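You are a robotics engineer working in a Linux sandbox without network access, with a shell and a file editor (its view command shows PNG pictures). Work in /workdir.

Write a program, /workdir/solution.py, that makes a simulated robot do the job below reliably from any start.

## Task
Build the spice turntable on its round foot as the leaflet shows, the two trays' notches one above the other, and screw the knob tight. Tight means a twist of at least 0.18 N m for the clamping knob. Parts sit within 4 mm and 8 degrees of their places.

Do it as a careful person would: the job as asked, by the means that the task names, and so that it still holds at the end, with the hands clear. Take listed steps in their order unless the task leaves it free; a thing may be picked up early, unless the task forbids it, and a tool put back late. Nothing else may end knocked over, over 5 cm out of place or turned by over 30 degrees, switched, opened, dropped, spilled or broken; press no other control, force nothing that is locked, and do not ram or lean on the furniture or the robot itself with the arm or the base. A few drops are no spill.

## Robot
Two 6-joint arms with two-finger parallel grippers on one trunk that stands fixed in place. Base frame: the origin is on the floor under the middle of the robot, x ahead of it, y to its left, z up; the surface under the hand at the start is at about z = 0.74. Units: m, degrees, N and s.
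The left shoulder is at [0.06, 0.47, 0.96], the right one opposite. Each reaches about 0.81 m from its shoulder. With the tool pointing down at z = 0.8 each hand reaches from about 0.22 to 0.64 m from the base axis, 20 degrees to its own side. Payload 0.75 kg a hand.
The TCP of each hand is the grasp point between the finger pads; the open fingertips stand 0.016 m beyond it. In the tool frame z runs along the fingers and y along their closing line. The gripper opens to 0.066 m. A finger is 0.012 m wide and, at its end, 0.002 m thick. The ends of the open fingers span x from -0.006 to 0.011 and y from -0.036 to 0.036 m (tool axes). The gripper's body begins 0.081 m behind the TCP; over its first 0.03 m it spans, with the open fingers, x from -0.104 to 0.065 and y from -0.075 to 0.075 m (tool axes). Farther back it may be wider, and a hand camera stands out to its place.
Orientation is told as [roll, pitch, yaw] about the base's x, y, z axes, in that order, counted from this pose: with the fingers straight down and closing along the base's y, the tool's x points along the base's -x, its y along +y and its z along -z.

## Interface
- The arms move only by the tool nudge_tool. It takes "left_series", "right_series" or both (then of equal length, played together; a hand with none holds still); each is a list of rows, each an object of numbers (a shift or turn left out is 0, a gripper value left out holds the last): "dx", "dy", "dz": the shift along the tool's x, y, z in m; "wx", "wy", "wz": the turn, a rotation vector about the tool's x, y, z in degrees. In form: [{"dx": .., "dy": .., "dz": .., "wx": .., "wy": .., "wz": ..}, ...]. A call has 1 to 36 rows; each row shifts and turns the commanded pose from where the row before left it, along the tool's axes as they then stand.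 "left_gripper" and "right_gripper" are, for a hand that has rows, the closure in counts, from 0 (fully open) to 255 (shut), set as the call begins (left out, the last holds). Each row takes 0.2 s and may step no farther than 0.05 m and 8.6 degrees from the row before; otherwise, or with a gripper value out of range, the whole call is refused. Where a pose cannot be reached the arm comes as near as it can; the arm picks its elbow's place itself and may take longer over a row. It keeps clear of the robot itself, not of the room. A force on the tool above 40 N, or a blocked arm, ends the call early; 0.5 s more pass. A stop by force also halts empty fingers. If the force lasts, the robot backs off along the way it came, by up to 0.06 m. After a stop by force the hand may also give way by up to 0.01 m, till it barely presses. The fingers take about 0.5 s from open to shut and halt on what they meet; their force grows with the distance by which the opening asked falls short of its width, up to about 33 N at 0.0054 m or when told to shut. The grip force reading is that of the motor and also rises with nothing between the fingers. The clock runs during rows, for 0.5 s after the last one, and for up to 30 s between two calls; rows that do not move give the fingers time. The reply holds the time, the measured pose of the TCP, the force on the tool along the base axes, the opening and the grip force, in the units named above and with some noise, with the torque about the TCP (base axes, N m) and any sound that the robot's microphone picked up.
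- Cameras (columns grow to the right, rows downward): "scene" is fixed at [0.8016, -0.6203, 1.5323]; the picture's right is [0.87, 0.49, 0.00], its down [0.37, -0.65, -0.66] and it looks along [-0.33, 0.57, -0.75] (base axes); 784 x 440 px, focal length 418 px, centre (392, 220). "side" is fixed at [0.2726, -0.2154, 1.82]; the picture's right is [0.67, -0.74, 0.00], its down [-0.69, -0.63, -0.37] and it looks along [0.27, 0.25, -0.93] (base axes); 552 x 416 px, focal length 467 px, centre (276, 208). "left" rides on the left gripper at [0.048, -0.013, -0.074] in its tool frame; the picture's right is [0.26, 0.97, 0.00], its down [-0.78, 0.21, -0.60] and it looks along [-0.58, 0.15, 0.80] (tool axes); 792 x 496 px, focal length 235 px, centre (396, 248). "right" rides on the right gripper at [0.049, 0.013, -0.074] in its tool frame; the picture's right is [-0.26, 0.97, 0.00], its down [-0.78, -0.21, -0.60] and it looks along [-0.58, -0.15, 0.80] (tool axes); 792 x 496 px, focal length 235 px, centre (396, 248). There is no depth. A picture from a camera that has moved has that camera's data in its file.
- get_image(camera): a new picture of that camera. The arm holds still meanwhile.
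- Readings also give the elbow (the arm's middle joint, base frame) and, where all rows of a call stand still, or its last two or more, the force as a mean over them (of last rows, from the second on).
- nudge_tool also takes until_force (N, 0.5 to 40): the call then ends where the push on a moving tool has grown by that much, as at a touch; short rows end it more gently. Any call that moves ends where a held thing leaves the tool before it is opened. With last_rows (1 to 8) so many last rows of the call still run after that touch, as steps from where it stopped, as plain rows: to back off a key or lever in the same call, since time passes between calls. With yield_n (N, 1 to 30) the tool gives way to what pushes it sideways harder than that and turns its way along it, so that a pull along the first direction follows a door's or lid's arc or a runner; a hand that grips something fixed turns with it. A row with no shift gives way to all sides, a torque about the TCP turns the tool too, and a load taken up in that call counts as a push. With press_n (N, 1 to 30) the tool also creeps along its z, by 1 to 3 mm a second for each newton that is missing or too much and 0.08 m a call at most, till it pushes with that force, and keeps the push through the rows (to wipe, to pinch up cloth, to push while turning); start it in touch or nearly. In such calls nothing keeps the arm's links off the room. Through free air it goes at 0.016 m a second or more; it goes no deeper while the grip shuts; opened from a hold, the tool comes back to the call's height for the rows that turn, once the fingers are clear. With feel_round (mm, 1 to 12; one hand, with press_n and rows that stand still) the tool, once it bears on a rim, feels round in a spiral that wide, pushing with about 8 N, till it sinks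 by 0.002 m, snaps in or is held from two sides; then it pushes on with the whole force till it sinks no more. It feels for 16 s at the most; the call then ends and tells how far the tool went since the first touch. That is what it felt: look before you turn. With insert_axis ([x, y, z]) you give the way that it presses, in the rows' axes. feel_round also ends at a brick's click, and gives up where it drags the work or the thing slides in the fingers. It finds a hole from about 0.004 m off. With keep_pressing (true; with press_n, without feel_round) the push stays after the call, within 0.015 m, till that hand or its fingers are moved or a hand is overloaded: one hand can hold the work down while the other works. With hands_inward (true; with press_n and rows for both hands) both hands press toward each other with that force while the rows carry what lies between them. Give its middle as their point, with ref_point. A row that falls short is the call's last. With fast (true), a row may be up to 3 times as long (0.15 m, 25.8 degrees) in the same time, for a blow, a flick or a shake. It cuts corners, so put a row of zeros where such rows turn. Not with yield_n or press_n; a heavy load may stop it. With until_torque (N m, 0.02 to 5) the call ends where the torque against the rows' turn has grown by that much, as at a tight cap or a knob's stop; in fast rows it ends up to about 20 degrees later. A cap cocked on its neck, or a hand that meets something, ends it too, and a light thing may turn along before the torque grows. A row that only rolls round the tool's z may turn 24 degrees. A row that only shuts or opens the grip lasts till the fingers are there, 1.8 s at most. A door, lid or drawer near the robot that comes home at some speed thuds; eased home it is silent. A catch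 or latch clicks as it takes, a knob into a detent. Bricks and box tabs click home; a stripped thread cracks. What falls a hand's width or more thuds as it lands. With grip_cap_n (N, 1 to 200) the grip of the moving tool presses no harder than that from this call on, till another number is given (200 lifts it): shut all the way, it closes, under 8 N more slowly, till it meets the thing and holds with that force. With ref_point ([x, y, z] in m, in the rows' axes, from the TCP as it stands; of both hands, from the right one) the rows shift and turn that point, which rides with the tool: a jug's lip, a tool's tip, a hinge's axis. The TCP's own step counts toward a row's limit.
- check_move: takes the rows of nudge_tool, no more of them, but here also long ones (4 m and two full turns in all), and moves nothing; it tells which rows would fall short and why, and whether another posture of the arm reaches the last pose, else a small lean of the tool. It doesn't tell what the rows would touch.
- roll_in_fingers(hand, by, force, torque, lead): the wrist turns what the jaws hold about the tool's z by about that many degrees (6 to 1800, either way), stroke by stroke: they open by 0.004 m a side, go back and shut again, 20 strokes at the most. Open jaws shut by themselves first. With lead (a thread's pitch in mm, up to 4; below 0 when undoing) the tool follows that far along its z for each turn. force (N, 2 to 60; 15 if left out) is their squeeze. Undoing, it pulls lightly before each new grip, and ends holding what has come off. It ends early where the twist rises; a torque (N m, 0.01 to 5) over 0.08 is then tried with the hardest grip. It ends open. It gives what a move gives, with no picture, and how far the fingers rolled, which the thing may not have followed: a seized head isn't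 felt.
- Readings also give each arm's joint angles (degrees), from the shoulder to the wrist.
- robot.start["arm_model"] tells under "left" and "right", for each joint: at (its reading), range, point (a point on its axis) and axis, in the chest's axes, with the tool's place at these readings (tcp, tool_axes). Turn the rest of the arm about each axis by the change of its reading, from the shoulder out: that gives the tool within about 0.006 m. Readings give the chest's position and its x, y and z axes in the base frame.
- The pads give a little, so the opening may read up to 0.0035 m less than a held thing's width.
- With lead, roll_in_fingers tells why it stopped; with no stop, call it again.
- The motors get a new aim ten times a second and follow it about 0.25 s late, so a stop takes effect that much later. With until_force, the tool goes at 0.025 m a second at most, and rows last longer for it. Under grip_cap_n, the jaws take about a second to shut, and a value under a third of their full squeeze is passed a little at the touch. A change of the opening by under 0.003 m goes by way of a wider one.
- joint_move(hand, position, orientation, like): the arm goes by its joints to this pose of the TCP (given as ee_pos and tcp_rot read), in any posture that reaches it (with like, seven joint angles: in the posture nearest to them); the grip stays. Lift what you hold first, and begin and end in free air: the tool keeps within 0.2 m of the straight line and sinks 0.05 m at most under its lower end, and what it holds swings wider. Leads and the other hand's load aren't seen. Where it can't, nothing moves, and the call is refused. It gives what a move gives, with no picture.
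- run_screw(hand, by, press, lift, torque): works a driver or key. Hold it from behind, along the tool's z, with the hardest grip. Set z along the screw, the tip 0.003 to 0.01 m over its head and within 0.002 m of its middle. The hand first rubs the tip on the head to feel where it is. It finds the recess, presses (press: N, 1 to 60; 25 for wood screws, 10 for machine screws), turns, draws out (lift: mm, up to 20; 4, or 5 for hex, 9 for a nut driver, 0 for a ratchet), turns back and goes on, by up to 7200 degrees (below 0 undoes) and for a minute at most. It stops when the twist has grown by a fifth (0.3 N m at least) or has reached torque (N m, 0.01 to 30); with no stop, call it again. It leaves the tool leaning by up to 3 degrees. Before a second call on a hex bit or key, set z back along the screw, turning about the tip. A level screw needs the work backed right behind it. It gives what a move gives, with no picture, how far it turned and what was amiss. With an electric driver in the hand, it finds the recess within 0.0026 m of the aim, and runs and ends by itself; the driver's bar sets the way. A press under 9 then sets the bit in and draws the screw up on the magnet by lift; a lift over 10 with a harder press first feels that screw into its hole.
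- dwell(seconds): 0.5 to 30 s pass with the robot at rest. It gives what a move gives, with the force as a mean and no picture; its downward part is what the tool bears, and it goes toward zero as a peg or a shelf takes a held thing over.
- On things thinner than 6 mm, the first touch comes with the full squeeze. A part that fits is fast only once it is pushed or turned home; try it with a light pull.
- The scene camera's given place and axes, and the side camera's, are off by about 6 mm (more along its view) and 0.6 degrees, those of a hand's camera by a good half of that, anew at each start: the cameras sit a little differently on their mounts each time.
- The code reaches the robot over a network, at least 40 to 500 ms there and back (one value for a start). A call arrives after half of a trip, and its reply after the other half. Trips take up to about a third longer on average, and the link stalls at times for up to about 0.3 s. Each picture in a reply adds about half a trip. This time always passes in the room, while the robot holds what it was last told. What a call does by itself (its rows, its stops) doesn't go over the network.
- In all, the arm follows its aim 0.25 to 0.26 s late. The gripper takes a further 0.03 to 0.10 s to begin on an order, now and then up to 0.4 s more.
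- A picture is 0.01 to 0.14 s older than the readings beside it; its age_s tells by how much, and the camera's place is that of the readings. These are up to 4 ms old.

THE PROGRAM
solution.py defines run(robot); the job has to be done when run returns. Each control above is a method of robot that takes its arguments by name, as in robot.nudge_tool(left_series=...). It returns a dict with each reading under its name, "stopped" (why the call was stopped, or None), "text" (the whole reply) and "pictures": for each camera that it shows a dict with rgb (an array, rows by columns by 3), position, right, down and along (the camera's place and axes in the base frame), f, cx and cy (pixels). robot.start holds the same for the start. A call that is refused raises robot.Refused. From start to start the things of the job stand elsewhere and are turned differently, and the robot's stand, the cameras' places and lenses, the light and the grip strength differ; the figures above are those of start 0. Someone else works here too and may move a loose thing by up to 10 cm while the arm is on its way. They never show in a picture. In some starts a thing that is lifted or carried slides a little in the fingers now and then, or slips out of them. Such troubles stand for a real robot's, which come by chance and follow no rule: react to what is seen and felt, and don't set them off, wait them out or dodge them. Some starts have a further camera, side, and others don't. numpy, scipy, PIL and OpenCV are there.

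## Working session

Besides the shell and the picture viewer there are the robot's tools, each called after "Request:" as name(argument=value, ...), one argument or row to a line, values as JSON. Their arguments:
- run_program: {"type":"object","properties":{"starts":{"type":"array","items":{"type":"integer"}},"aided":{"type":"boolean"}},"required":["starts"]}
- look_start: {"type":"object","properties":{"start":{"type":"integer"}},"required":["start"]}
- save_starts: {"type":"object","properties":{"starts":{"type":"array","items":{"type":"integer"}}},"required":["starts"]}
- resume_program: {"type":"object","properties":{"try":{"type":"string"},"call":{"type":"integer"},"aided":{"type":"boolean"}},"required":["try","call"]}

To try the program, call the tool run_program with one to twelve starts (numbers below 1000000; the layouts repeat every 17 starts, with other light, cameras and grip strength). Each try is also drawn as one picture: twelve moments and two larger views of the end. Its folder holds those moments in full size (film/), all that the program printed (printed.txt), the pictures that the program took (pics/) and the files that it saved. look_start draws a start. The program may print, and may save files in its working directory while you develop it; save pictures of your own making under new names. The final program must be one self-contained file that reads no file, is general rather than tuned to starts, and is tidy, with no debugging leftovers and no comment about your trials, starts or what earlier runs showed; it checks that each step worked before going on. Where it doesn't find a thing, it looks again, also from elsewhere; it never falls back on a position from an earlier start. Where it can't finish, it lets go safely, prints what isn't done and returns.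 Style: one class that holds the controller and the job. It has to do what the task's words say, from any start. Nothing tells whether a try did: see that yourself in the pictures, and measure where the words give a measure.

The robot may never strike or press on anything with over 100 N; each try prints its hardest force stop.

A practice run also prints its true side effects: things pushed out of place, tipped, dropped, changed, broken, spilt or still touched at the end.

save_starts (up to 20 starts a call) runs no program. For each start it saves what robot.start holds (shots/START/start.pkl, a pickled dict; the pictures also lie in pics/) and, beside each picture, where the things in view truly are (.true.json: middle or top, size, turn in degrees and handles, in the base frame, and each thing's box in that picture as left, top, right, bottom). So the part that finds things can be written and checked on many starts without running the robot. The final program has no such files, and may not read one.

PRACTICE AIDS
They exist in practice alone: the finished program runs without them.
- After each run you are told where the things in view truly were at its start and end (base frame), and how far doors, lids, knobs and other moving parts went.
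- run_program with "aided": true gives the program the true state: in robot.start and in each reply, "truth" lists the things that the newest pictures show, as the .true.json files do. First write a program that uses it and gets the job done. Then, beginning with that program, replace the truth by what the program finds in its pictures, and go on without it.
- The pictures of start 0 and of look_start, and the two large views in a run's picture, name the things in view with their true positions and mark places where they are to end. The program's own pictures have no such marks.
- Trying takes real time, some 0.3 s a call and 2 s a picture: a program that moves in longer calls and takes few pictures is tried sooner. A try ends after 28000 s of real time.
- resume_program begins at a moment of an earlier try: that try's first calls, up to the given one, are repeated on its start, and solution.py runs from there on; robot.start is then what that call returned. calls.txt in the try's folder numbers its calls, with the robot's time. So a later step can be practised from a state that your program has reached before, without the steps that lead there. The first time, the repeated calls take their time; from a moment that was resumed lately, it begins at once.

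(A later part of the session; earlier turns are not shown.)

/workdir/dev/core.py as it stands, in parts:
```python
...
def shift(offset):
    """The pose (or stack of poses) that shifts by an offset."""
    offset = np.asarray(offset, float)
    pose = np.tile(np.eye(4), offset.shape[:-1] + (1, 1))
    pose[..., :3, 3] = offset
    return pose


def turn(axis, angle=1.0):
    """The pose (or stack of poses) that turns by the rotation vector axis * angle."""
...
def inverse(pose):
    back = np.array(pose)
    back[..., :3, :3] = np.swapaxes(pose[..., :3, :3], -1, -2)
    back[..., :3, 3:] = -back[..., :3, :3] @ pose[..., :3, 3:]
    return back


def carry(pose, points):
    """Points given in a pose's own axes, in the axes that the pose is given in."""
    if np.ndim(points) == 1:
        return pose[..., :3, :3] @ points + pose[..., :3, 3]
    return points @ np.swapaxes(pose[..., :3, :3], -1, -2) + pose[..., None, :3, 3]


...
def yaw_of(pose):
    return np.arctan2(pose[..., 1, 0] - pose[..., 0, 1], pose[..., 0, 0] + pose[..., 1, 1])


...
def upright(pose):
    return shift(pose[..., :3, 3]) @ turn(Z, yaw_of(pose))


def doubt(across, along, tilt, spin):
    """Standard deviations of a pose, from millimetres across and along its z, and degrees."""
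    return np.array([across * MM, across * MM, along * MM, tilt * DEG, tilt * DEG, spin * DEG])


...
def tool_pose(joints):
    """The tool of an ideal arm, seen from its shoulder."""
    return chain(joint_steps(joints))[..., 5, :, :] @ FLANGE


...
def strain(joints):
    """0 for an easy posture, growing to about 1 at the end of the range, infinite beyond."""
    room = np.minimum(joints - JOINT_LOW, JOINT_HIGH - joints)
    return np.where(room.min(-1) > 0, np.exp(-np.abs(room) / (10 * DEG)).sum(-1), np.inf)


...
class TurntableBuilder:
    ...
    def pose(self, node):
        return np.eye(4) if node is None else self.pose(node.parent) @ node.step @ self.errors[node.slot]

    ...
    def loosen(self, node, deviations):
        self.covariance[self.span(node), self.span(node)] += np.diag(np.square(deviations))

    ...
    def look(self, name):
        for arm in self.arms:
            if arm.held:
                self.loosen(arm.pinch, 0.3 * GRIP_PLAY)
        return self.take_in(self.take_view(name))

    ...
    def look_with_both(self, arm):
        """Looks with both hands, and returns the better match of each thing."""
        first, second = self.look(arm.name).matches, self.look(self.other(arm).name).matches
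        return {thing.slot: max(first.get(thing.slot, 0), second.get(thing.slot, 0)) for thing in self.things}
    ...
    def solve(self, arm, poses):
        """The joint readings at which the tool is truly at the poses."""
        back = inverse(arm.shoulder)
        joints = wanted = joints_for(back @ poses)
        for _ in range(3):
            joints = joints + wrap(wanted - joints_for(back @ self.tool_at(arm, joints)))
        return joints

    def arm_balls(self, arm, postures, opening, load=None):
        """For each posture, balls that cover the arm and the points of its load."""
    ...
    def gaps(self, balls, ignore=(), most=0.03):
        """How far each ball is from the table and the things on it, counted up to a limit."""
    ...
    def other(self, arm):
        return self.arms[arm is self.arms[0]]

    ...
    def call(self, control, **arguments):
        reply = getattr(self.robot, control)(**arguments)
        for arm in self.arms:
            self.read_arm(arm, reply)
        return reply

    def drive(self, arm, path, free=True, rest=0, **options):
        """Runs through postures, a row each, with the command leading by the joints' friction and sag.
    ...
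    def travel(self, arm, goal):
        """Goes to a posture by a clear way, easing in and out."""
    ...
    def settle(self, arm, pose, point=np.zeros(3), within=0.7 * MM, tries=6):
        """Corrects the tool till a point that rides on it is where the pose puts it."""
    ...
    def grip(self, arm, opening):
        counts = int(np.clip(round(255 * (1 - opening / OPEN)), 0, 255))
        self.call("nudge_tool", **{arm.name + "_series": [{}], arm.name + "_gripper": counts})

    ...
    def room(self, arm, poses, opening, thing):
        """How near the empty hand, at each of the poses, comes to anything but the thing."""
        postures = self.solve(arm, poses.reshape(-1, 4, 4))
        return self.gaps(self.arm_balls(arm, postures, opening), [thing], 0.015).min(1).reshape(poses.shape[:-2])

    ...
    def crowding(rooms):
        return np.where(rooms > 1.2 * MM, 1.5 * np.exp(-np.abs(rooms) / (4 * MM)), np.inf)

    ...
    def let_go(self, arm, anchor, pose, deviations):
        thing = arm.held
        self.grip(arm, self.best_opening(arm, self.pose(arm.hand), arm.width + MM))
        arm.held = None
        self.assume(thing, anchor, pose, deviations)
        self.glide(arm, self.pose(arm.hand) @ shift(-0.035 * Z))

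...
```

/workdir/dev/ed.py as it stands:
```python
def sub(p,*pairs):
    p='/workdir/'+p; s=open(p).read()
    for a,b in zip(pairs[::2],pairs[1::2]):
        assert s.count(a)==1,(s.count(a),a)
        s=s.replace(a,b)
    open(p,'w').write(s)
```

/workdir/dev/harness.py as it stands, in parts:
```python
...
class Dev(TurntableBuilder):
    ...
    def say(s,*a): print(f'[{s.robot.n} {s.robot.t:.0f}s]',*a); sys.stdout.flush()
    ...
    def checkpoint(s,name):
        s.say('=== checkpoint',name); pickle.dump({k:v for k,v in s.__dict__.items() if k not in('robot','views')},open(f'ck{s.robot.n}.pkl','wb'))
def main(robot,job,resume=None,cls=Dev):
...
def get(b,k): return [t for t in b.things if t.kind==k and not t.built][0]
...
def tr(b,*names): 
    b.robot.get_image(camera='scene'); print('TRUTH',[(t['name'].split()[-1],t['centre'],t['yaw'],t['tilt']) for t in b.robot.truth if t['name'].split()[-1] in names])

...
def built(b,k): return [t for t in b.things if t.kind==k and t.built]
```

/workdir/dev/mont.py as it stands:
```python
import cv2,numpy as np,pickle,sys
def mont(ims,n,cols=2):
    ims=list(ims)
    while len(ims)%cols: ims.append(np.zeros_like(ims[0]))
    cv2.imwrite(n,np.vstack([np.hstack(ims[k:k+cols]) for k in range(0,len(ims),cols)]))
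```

```bash
cd /workdir && cat dev/kit.py dev/harness.py dev/steps.py dev/ed.py o m
```

```text
import sys,pickle,time,os,json
sys.path.insert(0,'/workdir/dev'); sys.path.insert(0,'/workdir')
from core import *
from mont import mont
np.set_printoptions(suppress=True,linewidth=200,precision=2)
def start_of(s): return Record(start=pickle.load(open(f'/workdir/shots/{s}/start.pkl','rb')))
def kind_of(t):
    k=t['name'].split()[-1]
    return ('left board' if t['centre'][1]>0 else 'right board') if k=='board' else k
def true_pose(t): return shift([*t['centre'][:2],t['foot_top_z'][0]])@turn(Z,t['yaw']*DEG)
def from_truth(b,tr,sig=doubt(.5,.3,.1,.4)):
    for t in tr:
        if kind_of(t) in DRAWINGS and not t['tilt']: b.add_thing(kind_of(t),true_pose(t),sig)
def picture(b,view,things=None,k=1,balls=None,crop=None):
    im=cv2.resize(np.ascontiguousarray(view.image[...,::-1]),None,fx=k,fy=k,interpolation=cv2.INTER_CUBIC); im=(255*(np.clip(im,0,255)/255.)**.75).astype(np.uint8)
    known=[t for t in b.things if t.known]; bl=[(t.shape,b.pose(t)) for t in known]+view.fingers
    for sh,po in (bl if things is None else [(t.shape,b.pose(t)) for t in things]):
        o=outline(view,sh,po,bl,most=3000)
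        for u in (project(view,carry(po,o.local))[0]+.5)*k-.5: cv2.circle(im,(int(round(u[0])),int(round(u[1]))),0 if k<3 else 1,(0,255,0),-1)
    if balls is not None:
        uv,z=project(view,balls[:,:3])
        for u,d,r in zip((uv+.5)*k,z,balls[:,3]):
            if d>.02: cv2.circle(im,(int(u[0]),int(u[1])),int(r*view.focal/d*k),(0,200,255),1)
    if crop is not None:
        u=(project(view,np.array(crop[0]))[0]+.5)*k; im=cv2.getRectSubPix(im,(crop[1],crop[2]),(float(round(u[0]))+.5,float(round(u[1]))+.5))
    return np.ascontiguousarray(im[::-1,::-1]) if view.name in('left','right') else im
import glob
def calls(d):
    f=open(glob.glob(f'/workdir/runs/{d}*')[0]+'/calls.pkl','rb'); out=[]
    try:
        while 1: out.append(pickle.load(f))
    except EOFError: return out
class Replay:
    """plays back a try's replies in order"""
    Refused=ValueError
    def __init__(s,d,stop=None):
        s.c=calls(d); s.d=glob.glob(f'/workdir/runs/{d}*')[0]; s.i=0; s.stop=stop; s.start=pickle.load(open(s.d+'/start.pkl','rb')) if os.path.exists(s.d+'/start.pkl') else {}
        fs=sorted(glob.glob(s.d+'/pics/*.png'),key=lambda f:int(os.path.basename(f).split('_')[0])); g=[c for c in s.c if c[1]=='get_image']; s.files={c[0]:f for c,f in zip(g,fs[-len(g):])}
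    def reply(s,n):
        n,kk,aa,r=s.c[n-1]
        if kk=='get_image': r={**r,'pictures':{aa['camera']:{**r['pictures'][aa['camera']],'rgb':cv2.imread(s.files[n])[...,::-1]}}}
        return r
    def __getattr__(s,k):
        def f(**a):
            if s.i==s.stop: raise KeyboardInterrupt
            assert s.c[s.i][1]==k,(s.c[s.i][:2],k); s.i+=1; return s.reply(s.i)
        return f
from kit import *
import traceback
U=doubt(1,1,1,1)
class Counter:
    def __init__(s,r): s.r=r; s.start=r.start; s.Refused=r.Refused; s.n=0; s.t=0; s.f=open('calls.pkl','wb'); s.truth=r.start.get('truth'); pickle.dump(r.start,open('start.pkl','wb'))
    def __getattr__(s,k):
        def f(**a):
            s.n+=1; r=getattr(s.r,k)(**a); s.t=r.get('t',s.t); s.truth=r.get('truth') or s.truth
            pickle.dump((s.n,k,a,{**r,'pictures':{c:{**p,'rgb':None} for c,p in (r.get('pictures') or {}).items()}}),s.f); s.f.flush()
            if k!='get_image':
                ex=[l for l in r['text'].split('\n') if not l.startswith(('left_','right_','t:','chest','stop')) and 'joints allow' not in l]
                if ex or r['stopped']: print('   !!',s.n,k,r['stopped'],ex)
            return r
        return f
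class Dev(TurntableBuilder):
    loud=False
    def say(s,*a): print(f'[{s.robot.n} {s.robot.t:.0f}s]',*a); sys.stdout.flush()
    def take_in(s,v):
        super().take_in(v); a=v.camera.arm
        s.say('look',v.name,' '.join(f"{s.nodes[k].kind[:4]}{'*' if a and a.held is s.nodes[k] else '+' if s.nodes[k].built else ''}{int(q*100)}" for k,q in v.matches.items() if q<.4 or s.nodes[k].built or (a and a.held is s.nodes[k])),
              np.round(to_twist(s.errors[a.pinch.slot])/U,1) if a and a.held else '')
        cv2.imwrite(f'o{s.robot.n:04d}.jpg',picture(s,v)); return v
    def drive(s,arm,path,**k):
        want=s.tool_at(arm,path[-1]); p0=s.pose(arm.hand); ok=super().drive(arm,path,**k); M=s.pose(arm.hand)
        if s.loud or not k.get('free',True): s.say(' ',arm.name[0],len(path),'by',np.round((want-p0)[:3,3]*1e3,1),'err',np.round((M-want)[:3,3]*1e3,1),round(norm(to_twist(inverse(want)@M)[3:])/DEG,1),'F',arm.force,'w',round(arm.width*1e3,1))
        return ok
    def plan_transfer(s,thing,*a,**k):
        t=time.time(); p=super().plan_transfer(thing,*a,**k)
        s.say('plan',thing.kind,p and (p.arm.name,round(float(p.cost),1),'lean',round(float(np.arctan2(-p.grasp[2,0],-p.grasp[2,2])/DEG)),'drop',float(p.drop)),f'{time.time()-t:.1f}s'); return p
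    def checkpoint(s,name):
        s.say('=== checkpoint',name); pickle.dump({k:v for k,v in s.__dict__.items() if k not in('robot','views')},open(f'ck{s.robot.n}.pkl','wb'))
def main(robot,job,resume=None,cls=Dev):
    out=sys.stdout; sys.stdout=open('out.txt','w'); t=time.time()
    try:
        if resume:
            b=cls.__new__(cls); b.__dict__.update(pickle.load(open(resume,'rb'))); b.robot=Counter(robot)
        else: b=cls(Counter(robot))
        job(b)
    except Exception: traceback.print_exc(file=sys.stdout)
    print('real',round(time.time()-t),'cpu',round(time.process_time())); sys.stdout.flush(); sys.stdout=out
def seed(b):
    from_truth(b,b.robot.start['truth'],doubt(1,.2,.1,.5)); pics=b.robot.start['pictures']
    rb=[t for t in b.things if t.kind=='right board'][0]
    b.add_thing('leaflet',shift(b.pose(rb)[:3,3]+(.183,.284,.0056))@turn(Y,-60*DEG),doubt(3,3,.3,.3))
    for arm in b.arms: print(b.find_mount(arm,b.take_view(arm.name,pics[arm.name])))
    for n,p in pics.items(): b.take_in(b.take_view(n,p))
def get(b,k): return [t for t in b.things if t.kind==k and not t.built][0]
def park(b,arm): b.travel(arm,b.solve(arm,shift((.33,.36*arm.side,.98))@turn(Z,-35*DEG*arm.side)@turn(Y,-10*DEG)@POINTING_DOWN))
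def tr(b,*names): 
    b.robot.get_image(camera='scene'); print('TRUTH',[(t['name'].split()[-1],t['centre'],t['yaw'],t['tilt']) for t in b.robot.truth if t['name'].split()[-1] in names])

def off(b,t,anchor,seat):
    M=b.pose(t); G=b.pose(anchor)@seat
    return np.round(np.r_[(M-G)[:3,3]*1e3,to_twist(M@inverse(G))[3:]/DEG],1)
def built(b,k): return [t for t in b.things if t.kind==k and t.built]
from harness import *
def clear(b,a):
    o=b.other(a)
    M=shift(b.pose(built(b,'foot')[0])[:3,3]+(0,.23*o.side,.22))@turn(Z,-90*DEG*o.side)@turn(Y,-30*DEG)@POINTING_DOWN
    if norm((M-b.pose(o.hand))[:3,3])>.02: b.travel(o,b.solve(o,M)); b.grip(o,OPEN)
def thread(b,t,z,drop,costs=0.,seats=None):
    pole=built(b,'pole')[0]
    if seats is None: seats=shift(z*Z)@(alike(t.kind) if t.kind!='tray' else alike('pole'))
    p=b.plan_transfer(t,b.pose(pole)@seats,costs,entry=.23-z,drop=drop); a=p.arm; clear(b,a)
    seat=inverse(b.pose(pole))@p.goal; b.pick(p); b.checkpoint(t.kind+' held')
    b.travel(a,b.posture_near(a,b.tool_for(a,shift((p.entry+.012)*Z)@p.goal)))
    b.line_up(a,pole,shift((p.entry+.005)*Z)@seat,1*MM); print('over',off(b,t,pole,seat),off(b,pole,None,shift(b.pose(pole)[:3,3])))
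    at=lambda h,w=0:b.pose(pole)@shift(max(h,0)*Z)@turn(Z,w*DEG)@seat
    b.guide(a,(at(p.entry-.016),0*Z,5),(at(p.entry-.022,3),-1*Z,3),(at(p.entry-.026,-3),-1*Z,3),(at(p.entry-.035),-1*Z,3)); print('on',off(b,t,pole,seat))
    b.guide(a,(at(p.drop+.005),-1*Z,int((p.entry-p.drop)/.008)),(at(p.drop),-2*Z,3)); print('down',off(b,t,pole,seat))
    b.loosen(a.pinch,GRIP_PLAY); b.loosen(pole,doubt(.2,.1,.5,3)); b.look(a.name); print('down',off(b,t,pole,seat))
    b.let_go(a,pole,at(0),doubt(.4,1,.7,2)); t.built=True; b.loosen(pole,doubt(.2,.1,.5,3)); b.look_with_both(a); print('free',off(b,t,pole,seat),off(b,pole,None,shift(b.pose(pole)[:3,3]))); tr(b,'pole',t.kind); b.checkpoint(t.kind)
def spin(b,yaw):
    pole=built(b,'pole')[0]; tray=built(b,'tray')[0]; d=wrap(yaw-yaw_of(b.pose(tray)))
    p=b.plan_turn(built(b,'tray')[-1],[d,d-np.sign(d)*2*np.pi]); a=p.arm; print('spin',a.name,p.cost,p.angle/DEG,tilt_of(p.grasp)/DEG); clear(b,a); foot=pole.parent; P=upright(b.pose(pole))
    b.close_on(p); b.swing(a,P,p.angle,free=False); b.assume(pole,foot,P@turn(Z,p.angle),doubt(.3,.2,1,4)); b.grip(a,b.best_opening(a,b.pose(a.hand),a.width)); b.glide(a,b.pose(a.hand)@shift(-.035*Z))
    b.look_with_both(a); print(yaw_of(b.pose(tray))/DEG); tr(b,'pole'); b.checkpoint('spun')
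def divider(b,tray,slot):
    seats=turn(Z,slot*DEG)@shift((.0605,0,.0035))@alike('divider')
    ps=[b.plan_transfer(t,b.pose(tray)@seats,entry=.024) for t in b.things if t.kind=='divider' and not t.built]
    p=min([p for p in ps if p],key=lambda p:p.cost); a=p.arm; t=p.thing; clear(b,a); seat=inverse(b.pose(tray))@p.goal
    b.pick(p); b.travel(a,b.posture_near(a,b.tool_for(a,shift(.03*Z)@p.goal)))
    b.line_up(a,tray,shift(.026*Z)@seat,1*MM); b.checkpoint('over'); print('over',off(b,t,tray,seat))
    b.line_up(a,tray,shift(.014*Z)@seat,.8*MM); print('over',off(b,t,tray,seat))
    at=lambda h:b.pose(tray)@shift(h*Z)@seat
    b.guide(a,(at(.006),-1*Z,4),(at(0),-3*Z,3)); print('in',off(b,t,tray,seat)); b.guide(a,(b.pose(t),-1*Z,2))
    b.let_go(a,tray,at(0),doubt(1,2,2,1)); t.built=True; b.look_with_both(a); print('free',off(b,t,tray,seat)); tr(b,'divider'); b.checkpoint('divider')
def sub(p,*pairs):
    p='/workdir/'+p; s=open(p).read()
    for a,b in zip(pairs[::2],pairs[1::2]):
        assert s.count(a)==1,(s.count(a),a)
        s=s.replace(a,b)
    open(p,'w').write(s)
#!/bin/bash
d=$(ls -d /workdir/runs/*${1}* | tail -1); sed 's/  */ /g; s/\[ /[/g; s/ \]/]/g' $d/out.txt | cut -c1-${W:-260}
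#!/usr/bin/env python3
# ./m run n1 n2 ... : montage of overlays -> v/m.jpg
import sys,glob,cv2,os; sys.path.insert(0,'/workdir/dev'); from mont import mont
d=sorted(glob.glob(f'/workdir/runs/{sys.argv[1]}*'))[-1]; W=int(os.environ.get('W',700))
mont([cv2.resize(cv2.imread(f'{d}/o{int(n):04d}.jpg'),(W,W*5//8),interpolation=cv2.INTER_AREA) for n in sys.argv[2:]],'/workdir/v/m.jpg',min(2,len(sys.argv)-2))
```

View /workdir/start0/pics/000_scene.png

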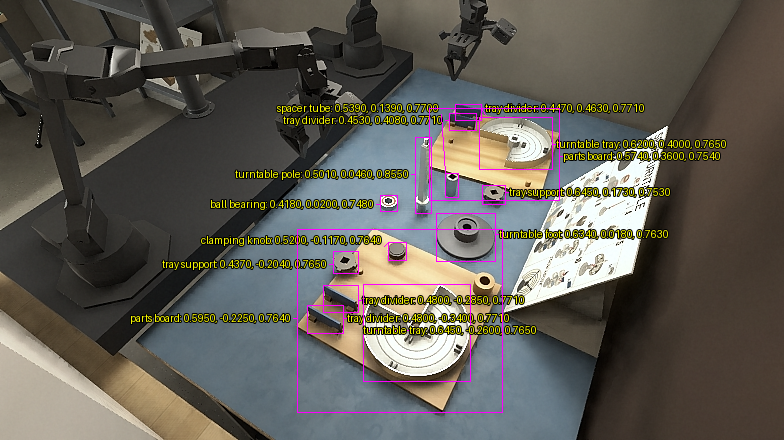

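```bash
cd /workdir && ls runs | tail -5; ls runs/027_start8 runs/027_start8/film; ./o 027 | tail -40
```

```text
023_start8
024_start8
025_start8
026_start8
027_start8
runs/027_start8:
calls.pkl
calls.txt
film
film.png
o0003.jpg
o0004.jpg
o0008.jpg
o0011.jpg
out.txt
pics
printed.txt
solution.py
start.pkl

runs/027_start8/film:
00_645s.png
01_645s.png
02_680s.png
03_680s.png
04_716s.png
05_716s.png
06_745s.png
07_745s.png
08_749s.png
09_749s.png
10_765s.png
11_765s.png
1 [-37. 44. -30. -56. 95. -72.] 0.9 15 0.2
2 [-39. 41. -31. -47. 92. -76.] 1.6 7 0.1
3 [-42. 39. -32. -37. 91. -80.] 5.7 -1 0.1
4 [-42. 40. -34. -38. 91. 99.] 5.7 -54 0.1
5 [-39. 42. -32. -47. 93. 103.] 5.7 -42 0.2
6 [-37. 44. -31. -56. 95. 107.] 0.9 -15 0.2
7 [-35. 47. -30. -65. 98. 111.] -0.7 9 0.2
8 [-34. 48. -30. -64. 99. -68.] -0.3 25 0.2
9 [-36. 45. -31. -56. 96. -71.] -0.8 15 0.2
10 [-38. 42. -32. -47. 93. -75.] -0.5 7 0.2
11 [-40. 40. -33. -37. 92. -79.] 2.9 2 0.1
12 [-41. 40. -34. -37. 92. 100.] 5.7 -54 0.1
13 [-38. 42. -33. -47. 94. 104.] 2.3 -32 0.2
14 [-36. 45. -32. -56. 96. 107.] 0.7 -5 0.2
15 [-34. 48. -31. -65. 99. 111.] 1.1 19 0.3
16 [-33. 48. -31. -64. 100. -68.] -0.4 25 0.3
17 [-35. 45. -32. -55. 97. -71.] -1.1 15 0.2
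18 [-37. 42. -33. -46. 94. -75.] -1.1 7 0.2
19 [-39. 40. -34. -37. 93. -79.] -0.5 2 0.1
20 [-40. 40. -35. -37. 93. 100.] 1.1 -49 0.2
21 [-37. 43. -34. -47. 95. 104.] -0.8 -22 0.2
22 [-35. 45. -33. -56. 97. 108.] -1.2 4 0.2
23 [-33. 48. -33. -64. 100. 111.] -1.0 29 0.3
0
[8 757s] look left tray+79 tray+79 divi+59 coll+87 foot+64 supp+60 supp+53 pole+55 tube+68 bear+28 
[11 761s] look left tray+67 tray+80 divi+55 coll+72 foot+65 supp+69 pole+55 supp+55 tube+64 bear+39 
Traceback (most recent call last):
 File "/workdir/dev/harness.py", line 38, in main
 job(b)
 ~~~^^^
 File "solution.py", line 11, in job
 b.close_on(Record(arm=o,thing=up,grasp=G[k],width=.003)); print(o.width); b.look_with_both(a); b.checkpoint('braced')
 ~~~~~~~~~~^^^^^^^^^^^^^^^^^^^^^^^^^^^^^^^^^^^^^^^^^^^^^^
 File "/workdir/dev/core.py", line 1078, in close_on
 self.settle(arm, self.pose(thing) @ plan.grasp, PINCH, 0.9 * MM, 4)
 ~~~~~~~~~~~^^^^^^^^^^^^^^^^^^^^^^^^^^^^^^^^^^^^^^^^^^^^^^^^^^^^^^^^
 File "/workdir/dev/core.py", line 1000, in settle
 raise RuntimeError(f"the {arm.name} hand has met something")
RuntimeError: the left hand has met something
real 31 cpu 4
```

View /workdir/runs/027_start8/film.png

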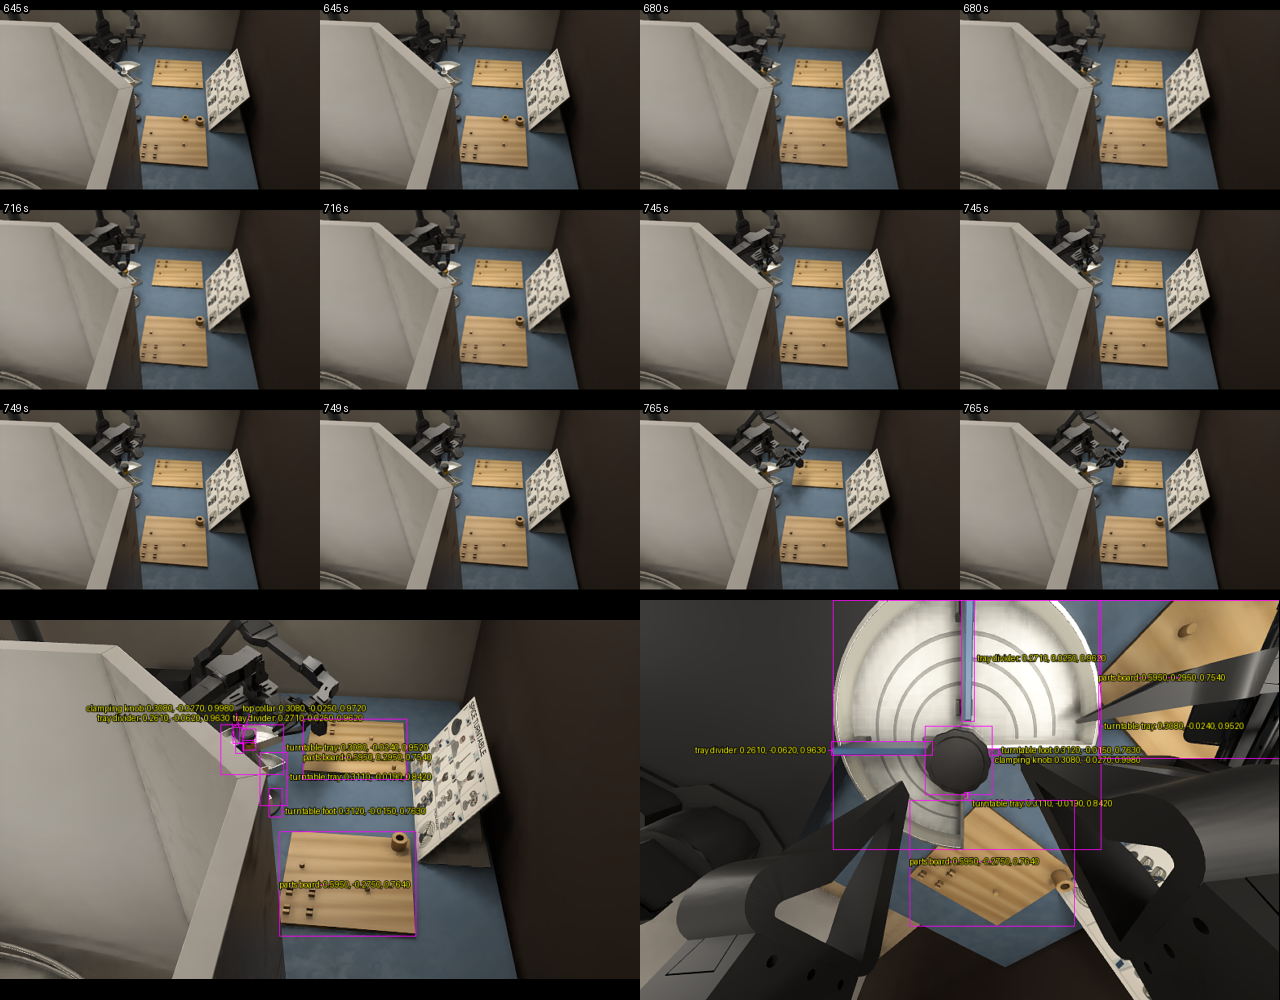

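```bash
cd /workdir && cat > solution.py <<'EOF'
import sys;sys.path.insert(0,'/workdir/dev')
from steps import *
def job(b):
    pole=built(b,'pole')[0]; a=b.arms[1]; t=a.held; o=b.arms[0]; up=built(b,'tray')[1]
    b.let_go(a,pole,b.pose(t),doubt(1,1,1,1)); b.loosen(pole,doubt(.2,.1,1.5,3)); b.look_with_both(a); tr(b,'knob','pole')
    G=np.array([turn(Z,az*DEG)@shift((r,0,.010))@turn(Y,-l*DEG)@POINTING_DOWN@shift(-PINCH) for az,r,l in product((-15,-20),(.07,.08),(-75,-70,-65))])
    W=b.pose(up)@G; q=b.solve(o,W); balls=b.arm_balls(o,q,.0); room=b.gaps(balls).min(1); L=carry(inverse(b.pose(pole)),balls[...,:3].reshape(-1,3)).reshape(len(G),-1,3)
    sweep=(np.maximum(norm(L[...,:2],axis=2)-.115,.315-L[...,2])-balls[...,3]).min(1); st=strain(q)
    for k in range(len(G)): print(k,np.round(q[k]/DEG),round(room[k]*1e3,1),round(sweep[k]*1e3),round(st[k],1))
    k=np.argmin(st+b.crowding(room/2)+b.crowding(sweep/3)); print(k)
    b.grip(o,0); b.travel(o,b.solve(o,W[k]@shift(-.05*Z))); b.look(o.name); b.settle(o,b.pose(up)@G[k],PINCH,1.5*MM,3); b.look_with_both(a)
    P=upright(b.pose(pole)); P[:2,3]=b.pose(pole.parent)[:2,3]
    K=b.pose(t); yaws=np.arange(0,360,15)*DEG; T=shift(carry(K,.021*Z))@turn(Z,yaws)@POINTING_DOWN; q=b.solve(a,T); k=np.argmin(np.abs(q[:,5])); T=T[k]; print(np.round(q[k]/DEG))
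    b.grip(a,.058); b.travel(a,b.solve(a,T@shift(-.035*Z))); b.look_with_both(a); T[:3,3]=carry(b.pose(t),.021*Z); b.settle(a,T@shift(-.03*Z)); b.settle(a,T); b.look_with_both(a); tr(b,'knob','pole'); b.checkpoint('braced')
    for i in range(3):
        r=b.call('roll_in_fingers',hand=a.name,by=720,force=15,torque=.25,lead=1.5); print(r['text']); print((b.pose(a.hand)-T)[:3,3]*1e3,a.joints/DEG); b.loosen(pole,doubt(.2,.1,1.5,5)); b.loosen(t,doubt(.1,3,.1,.1)); b.look_with_both(a); tr(b,'knob','pole'); b.checkpoint('rolled')
def run(robot): main(robot,job,'/workdir/runs/026_start8/ck68.pkl')
EOF
```

```text
(no output)
```

Request:
resume_program(
  try="026_start8",
  call=564,
  aided=true,
)

```text
start 8: the program ran to its end; ended at 756 s after 8 calls; force stops 0; side effects: none; picture: runs/028_start8/film.png
truly, at the start (base frame, m): turntable foot middle [0.398, 0.026, 0.763], turned 14.0 degrees; ball bearing middle [0.431, 0.18, 0.76], turned -3.0 degrees; turntable pole middle [0.622, 0.055, 0.855], turned 35.0 degrees; tray support middle [0.375, 0.282, 0.753], turned 79.0 degrees; tray divider middle [0.48, 0.355, 0.771], turned 0.0 degrees; tray divider middle [0.48, 0.41, 0.771], turned 0.0 degrees; turntable tray middle [0.645, 0.33, 0.765], turned -90.0 degrees; spacer tube middle [0.502, 0.206, 0.782], turned -177.0 degrees; tray support middle [0.536, -0.132, 0.765], turned 118.0 degrees; tray divider middle [0.48, -0.335, 0.771], turned 0.0 degrees; tray divider middle [0.48, -0.39, 0.771], turned 0.0 degrees; turntable tray middle [0.694, -0.339, 0.765], turned -178.0 degrees; top collar middle [0.65, -0.134, 0.76], turned 25.0 degrees; clamping knob middle [0.387, -0.154, 0.752], turned 118.0 degrees; parts board middle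 [0.595, 0.295, 0.754], turned -90.0 degrees; parts board middle [0.595, -0.275, 0.764], turned -90.0 degrees
truly, at the end (base frame, m): turntable foot middle [0.312, -0.015, 0.763], turned 12.0 degrees; ball bearing middle [0.311, -0.015, 0.788], turned -79.0 degrees; turntable pole middle [0.311, -0.015, 0.877], turned 41.0 degrees; tray support middle [0.311, -0.015, 0.815], turned 41.0 degrees; tray divider middle [0.269, 0.03, 0.961], turned -48.0 degrees; turntable tray middle [0.312, -0.015, 0.841], turned 40.0 degrees; spacer tube middle [0.311, -0.015, 0.882], turned -140.0 degrees; tray support middle [0.311, -0.015, 0.925], turned -139.0 degrees; tray divider middle [0.266, -0.055, 0.961], turned 42.0 degrees; turntable tray middle [0.311, -0.015, 0.951], turned 42.0 degrees; top collar middle [0.311, -0.015, 0.97], turned 41.0 degrees; clamping knob middle [0.311, -0.015, 0.998], turned 150.0 degrees
```

```bash
cd /workdir && W=400 ./o | grep -v "^left_\|^chest\|elbow"
```

```text
[3 748s] look right tray+71 divi+65 divi+77 
[4 748s] look left tray+65 tray+66 foot+66 divi+45 divi+54 divi+57 divi+84 tube+47 coll+71 
TRUTH [('pole', [0.311, -0.015, 0.877], 41.0, 0), ('knob', [0.311, -0.015, 0.998], 150.0, 0)]
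0 [-36. 127. -183. -99. 137. -143.] -46.8 99 inf
1 [-37. 125. -183. -93. 141. -140.] -40.2 98 inf
2 [-37. 123. -182. -87. 144. -137.] -33.2 95 inf
3 [-35. 127. -184. -100. 138. -143.] -47.7 104 inf
4 [-36. 125. -183. -94. 142. -140.] -41.1 100 inf
5 [-36. 123. -183. -88. 145. -137.] -34.3 101 inf
6 [-37. 126. -183. -103. 141. -143.] -46.5 101 inf
7 [-38. 125. -182. -97. 145. -140.] -40.1 98 inf
8 [-38. 123. -182. -90. 149. -136.] -33.3 95 inf
9 [-36. 127. -183. -104. 142. -144.] -47.4 107 inf
10 [-37. 125. -183. -98. 146. -140.] -41.0 104 inf
11 [-37. 123. -182. -91. 150. -136.] -34.4 101 inf
0
 !! 7 nudge_tool None ['left hand out of reach, approached as far as the arm can: row 18 (row 18: the arm is stretched; short by 0.002 m and 3.0 degrees)']
[8 755s] look left tray+11 tray+20 foot+3 knob22 coll+20 righ19 supp+12 supp+16 bear+8 tube+10 pole+15 divi+12 left0 leaf0 
Traceback (most recent call last):
 File "/workdir/dev/harness.py", line 38, in main
 job(b)
 ~~~^^^
 File "solution.py", line 11, in job
 b.grip(o,0); b.travel(o,b.solve(o,W[k]@shift(-.05*Z))); b.look(o.name); b.settle(o,b.pose(up)@G[k],PINCH,1.5*MM,3); b.look_with_both(a)
 ~~~~~~~~^^^^^^^^^^^^^^^^^^^^^^^^^^^^^^^^^^
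 File "/workdir/dev/core.py", line 1003, in settle
 self.glide(arm, pose)
 ~~~~~~~~~~^^^^^^^^^^^
 File "/workdir/dev/core.py", line 988, in glide
 raise RuntimeError(f"the {arm.name} arm does not reach")
RuntimeError: the left arm does not reach
real 14 cpu 4
```

```bash
cd /workdir && python3 - <<'EOF'
import sys; sys.path.insert(0,'dev')
from ed import sub
sub('solution.py',"G=np.array([turn(Z,az*DEG)@shift((r,0,.010))@turn(Y,-l*DEG)@POINTING_DOWN@shift(-PINCH) for az,r,l in product((-15,-20),(.07,.08),(-75,-70,-65))])",
"G=np.array([shift((r,-.024,.010))@turn(Z,az*DEG)@turn(Y,-l*DEG)@POINTING_DOWN@shift(-PINCH) for az,r,l in product((0,-10),(.075,.085),(-70,-60))])",
"; print(k)\n","; print(k); assert np.isfinite(st[k])\n")
EOF
```

```text
(no output)
```

Request:
resume_program(
  try="026_start8",
  call=564,
  aided=true,
)

```text
start 8: the program ran to its end; ended at 1028 s after 35 calls; force stops 0; side effects: none; picture: runs/029_start8/film.png
truly, at the start (base frame, m): turntable foot middle [0.398, 0.026, 0.763], turned 14.0 degrees; ball bearing middle [0.431, 0.18, 0.76], turned -3.0 degrees; turntable pole middle [0.622, 0.055, 0.855], turned 35.0 degrees; tray support middle [0.375, 0.282, 0.753], turned 79.0 degrees; tray divider middle [0.48, 0.355, 0.771], turned 0.0 degrees; tray divider middle [0.48, 0.41, 0.771], turned 0.0 degrees; turntable tray middle [0.645, 0.33, 0.765], turned -90.0 degrees; spacer tube middle [0.502, 0.206, 0.782], turned -177.0 degrees; tray support middle [0.536, -0.132, 0.765], turned 118.0 degrees; tray divider middle [0.48, -0.335, 0.771], turned 0.0 degrees; tray divider middle [0.48, -0.39, 0.771], turned 0.0 degrees; turntable tray middle [0.694, -0.339, 0.765], turned -178.0 degrees;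 top collar middle [0.65, -0.134, 0.76], turned 25.0 degrees; clamping knob middle [0.387, -0.154, 0.752], turned 118.0 degrees; parts board middle [0.595, 0.295, 0.754], turned -90.0 degrees; parts board middle [0.595, -0.275, 0.764], turned -90.0 degrees
truly, at the end (base frame, m): turntable foot middle [0.312, -0.015, 0.763], turned 12.0 degrees; turntable pole middle [0.312, -0.015, 0.877], turned 51.0 degrees; tray divider middle [0.268, 0.021, 0.851], turned -40.0 degrees; tray divider middle [0.266, 0.019, 0.961], turned -37.0 degrees; turntable tray middle [0.312, -0.015, 0.841], turned 50.0 degrees; spacer tube middle [0.312, -0.015, 0.882], turned -131.0 degrees; tray support middle [0.311, -0.015, 0.925], turned -128.0 degrees; tray divider middle [0.276, -0.059, 0.851], turned 50.0 degrees; tray divider middle [0.277, -0.06, 0.961], turned 53.0 degrees; turntable tray middle [0.311, -0.015, 0.951], turned 53.0 degrees; top collar middle [0.311, -0.015, 0.97], turned 51.0 degrees; clamping knob middle [0.312, -0.015, 0.994], turned -92.0 degrees; parts board middle [0.595, 0.295, 0.754], turned -90.0 degrees; parts board middle [0.595, -0.275, 0.764], turned -90.0 degrees
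```

```bash
cd /workdir && W=400 ./o | grep -v "^left_\|^chest\|elbow"
```

```text
[3 748s] look right tray+71 divi+65 divi+77 
[4 748s] look left tray+65 tray+66 foot+66 divi+45 divi+54 divi+57 divi+84 tube+47 coll+71 
TRUTH [('pole', [0.311, -0.015, 0.877], 41.0, 0), ('knob', [0.311, -0.015, 0.998], 150.0, 0)]
0 [-34. 56. -45. -65. 101. -74.] 4.7 34 0.5
1 [-36. 53. -45. -56. 99. -77.] 4.7 23 0.4
2 [-33. 57. -46. -65. 103. -75.] 7.8 34 0.6
3 [-35. 54. -47. -56. 100. -77.] 7.8 23 0.5
4 [-35. 84. -100. -72. 120. -98.] -1.3 37 inf
5 [-37. 74. -88. -60. 118. -91.] 2.5 25 inf
6 [-34. 101. -135. -80. 127. -116.] -1.9 52 inf
7 [-36. 82. -103. -63. 123. -97.] -1.3 29 inf
2
[8 758s] look left tray+69 tray+65 divi+72 coll+71 supp+66 tube+80 left10 pole+56 
[11 761s] look right tray+74 divi+61 divi+0 
[12 761s] look left tray+76 tray+70 divi+74 coll+80 supp+74 tube+77 pole+58 divi+54 divi+42 
[61. 34. -40. 2. 95. 4.]
[15 768s] look right tray+78 divi+71 divi+64 coll+63 
[16 768s] look left tray+77 tray+59 divi+81 coll+79 supp+79 tube+69 pole+46 divi+39 divi+50 
[21 774s] look right tray+80 divi+73 divi+61 coll+75 
[22 774s] look left tray+77 tray+67 divi+77 coll+77 supp+78 tube+74 pole+45 divi+46 divi+43 
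TRUTH [('pole', [0.311, -0.015, 0.877], 41.0, 0), ('knob', [0.311, -0.015, 0.998], 150.0, 0)]
[23 774s] === checkpoint braced
 !! 24 roll_in_fingers the arm has no room for the strokes ['fingers rolled: 386.0', 'strokes: 7']
t: 872.4
right_ee_pos: [0.3028, -0.0141, 0.9967]
right_tcp_rot: [-0.4, 3.2, -89.3]
right_force: [-2.0, -3.3, 0.2]
right_mean force: [-1.44, -2.8, 0.2]
right_torque: [0.03, 0.05, 0.06]
right_width: 0.0384
right_finger_force: 12.9
right_joint angles: [61.2, 31.5, 0.0, 56.3, 1.9, 89.5, 150.5]
fingers rolled: 386.0
strokes: 7
stopped: the arm has no room for the strokes
[-3.96 -2.44 -9.44] [61.22 31.54 -33.75 1.92 89.62 150.54]
[25 872s] look right tray+41 divi+30 tray+11 coll+83 supp+30 
[26 872s] look left tray+42 tray+70 divi+72 coll+77 supp+69 tube+41 divi+0 pole+34 
TRUTH [('pole', [0.309, -0.011, 0.878], 28.0, 3), ('knob', [0.306, -0.006, 0.997], 142.0, 3)]
[27 872s] === checkpoint rolled
 !! 28 roll_in_fingers None ['fingers rolled: 362.0', 'strokes: 5']
t: 953.8
right_ee_pos: [0.3051, -0.0147, 0.9951]
right_tcp_rot: [-1.5, 2.1, -114.1]
right_force: [1.5, 3.6, 0.5]
right_mean force: [1.59, 2.96, 0.72]
right_torque: [-0.04, 0.02, 0.03]
right_width: 0.0659
right_finger_force: 0.1
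right_joint angles: [61.0, 32.3, 0.0, 55.3, 1.7, 90.5, 175.1]
fingers rolled: 362.0
strokes: 5
[-1.98 -2.97 -10.81] [61.06 32.26 -34.68 1.67 90.46 175.17]
[29 954s] look right tray+44 divi+11 tray+23 divi+0 foot+70 supp+36 coll+79 supp+18 
[30 954s] look left tray+72 tray+50 divi+79 coll+85 supp+78 tube+62 divi+2 pole+27 divi+71 
TRUTH [('pole', [0.312, -0.015, 0.877], 56.0, 0), ('knob', [0.312, -0.015, 0.995], 174.0, 0)]
[31 954s] === checkpoint rolled
 !! 32 roll_in_fingers None ['fingers rolled: 280.0', 'strokes: 5']
t: 1026.7
right_ee_pos: [0.3048, -0.0115, 0.9959]
right_tcp_rot: [-0.7, 3.6, -91.9]
right_force: [1.9, 1.2, 1.4]
right_mean force: [0.98, 1.2, 1.15]
right_torque: [-0.06, -0.01, 0.04]
right_width: 0.0658
right_finger_force: 0.0
right_joint angles: [61.0, 32.1, 0.0, 55.4, 2.2, 89.5, 152.9]
fingers rolled: 280.0
strokes: 5
[-2.42 -0.04 -10.12] [61.03 32.11 -34.55 2.26 89.55 152.95]
[33 1027s] look right tray+80 divi+87 tray+17 divi+64 coll+88 foot+72 supp+67 
[34 1027s] look left tray+76 tray+54 divi+81 supp+76 coll+78 divi+2 tube+58 
TRUTH [('pole', [0.312, -0.015, 0.877], 51.0, 0), ('knob', [0.312, -0.015, 0.994], -92.0, 0)]
[35 1027s] === checkpoint rolled
real 425 cpu 13
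```

```bash
cd /workdir && sed -n '586,589p' runs/029_start8/calls.txt | cut -c1-150; cat > solution.py <<'EOF'
import sys;sys.path.insert(0,'/workdir/dev')
from steps import *
def roll(b,a,ang,step,**k):
    n=int(abs(ang)/step)+1; q=a.joints[5]
    for f in range(0,n,36):
        r=b.call('nudge_tool',**{a.name+'_series':[{'wz':ang/n}]*min(36,n-f)},**k)
        if r['stopped']: a.command=tool_pose(a.joints); break
        a.command=a.command@turn(Z,ang/n*min(36,n-f)*DEG)
    b.say('roll',round(ang),'did',round((a.joints[5]-q)/DEG,1),'T',r[a.name+'_torque'],'F',a.force,'off',(b.pose(a.hand)-b.T)[:3,3]*1e3,'w',round(a.width*1e3,1),r[a.name+'_finger_force'],'brace',(b.pose(b.other(a).hand)-b.B)[:3,3]*1e3,b.other(a).force)
    return r
def job(b):
    pole=built(b,'pole')[0]; a=b.arms[1]; t=get(b,'knob'); o=b.arms[0]; b.T=b.pose(a.hand); b.B=b.pose(o.hand)
    for i in range(9):
        roll(b,a,-150-a.joints[5]/DEG,22)
        b.settle(a,b.T@turn(Z,yaw_of(inverse(b.T)@b.pose(a.hand))),within=1.2*MM,tries=2)
        b.grip(a,.037)
        r=roll(b,a,300,9,until_torque=.12)
        if r['stopped']: break
        b.grip(a,.056); tr(b,'knob','pole')
    tr(b,'knob','pole'); b.checkpoint('stopped')
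    roll(b,a,0,1)
    b.drive(a,[a.joints],free=False,rest=1); roll(b,a,0,1)
    b.grip(a,0)
    for i in range(14):
        r=roll(b,a,4,1)
        if i%3==2: tr(b,'knob','pole')
        if abs(r['right_torque'][2])>1.2: break
    b.look_with_both(a)
def run(robot): main(robot,job,'/workdir/runs/029_start8/ck23.pkl')
EOF
```

```text
586 774.3 s get_image
587 775.2 s get_image
588 872.4 s roll_in_fingers
589 872.5 s get_image
```

Request:
resume_program(
  try="029_start8",
  call=587,
  aided=true,
)

```text
start 8: the program ran to its end; ended at 910 s after 70 calls; force stops 0; side effects: sc knob is still touched; sc tray2 is still touched; picture: runs/030_start8/film.png
truly, at the start (base frame, m): turntable foot middle [0.398, 0.026, 0.763], turned 14.0 degrees; ball bearing middle [0.431, 0.18, 0.76], turned -3.0 degrees; turntable pole middle [0.622, 0.055, 0.855], turned 35.0 degrees; tray support middle [0.375, 0.282, 0.753], turned 79.0 degrees; tray divider middle [0.48, 0.355, 0.771], turned 0.0 degrees; tray divider middle [0.48, 0.41, 0.771], turned 0.0 degrees; turntable tray middle [0.645, 0.33, 0.765], turned -90.0 degrees; spacer tube middle [0.502, 0.206, 0.782], turned -177.0 degrees; tray support middle [0.536, -0.132, 0.765], turned 118.0 degrees; tray divider middle [0.48, -0.335, 0.771], turned 0.0 degrees; tray divider middle [0.48, -0.39, 0.771], turned 0.0 degrees; turntable tray middle [0.694, -0.339, 0.765], turned -178.0 degrees; top collar middle [0.65, -0.134, 0.76], turned 25.0 degrees; clamping knob middle [0.387, -0.154, 0.752], turned 118.0 degrees; parts board middle [0.595, 0.295, 0.754], turned -90.0 degrees; parts board middle [0.595, -0.275, 0.764], turned -90.0 degrees
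truly, at the end (base frame, m): turntable foot middle [0.312, -0.015, 0.763], turned 12.0 degrees; tray divider middle [0.276, 0.039, 0.959], turned -59.0 degrees; turntable tray middle [0.31, -0.014, 0.841], turned 27.0 degrees; spacer tube middle [0.309, -0.013, 0.882], turned -154.0 degrees; tray support middle [0.308, -0.013, 0.925], turned -151.0 degrees; tray divider middle [0.255, -0.043, 0.96], turned 31.0 degrees; turntable tray middle [0.307, -0.012, 0.951], turned 31.0 degrees; top collar middle [0.306, -0.012, 0.97], turned 27.0 degrees; clamping knob middle [0.306, -0.012, 0.99], turned -99.0 degrees; parts board middle [0.595, 0.295, 0.754], turned -90.0 degrees; parts board middle [0.595, -0.275, 0.764], turned -90.0 degrees
```

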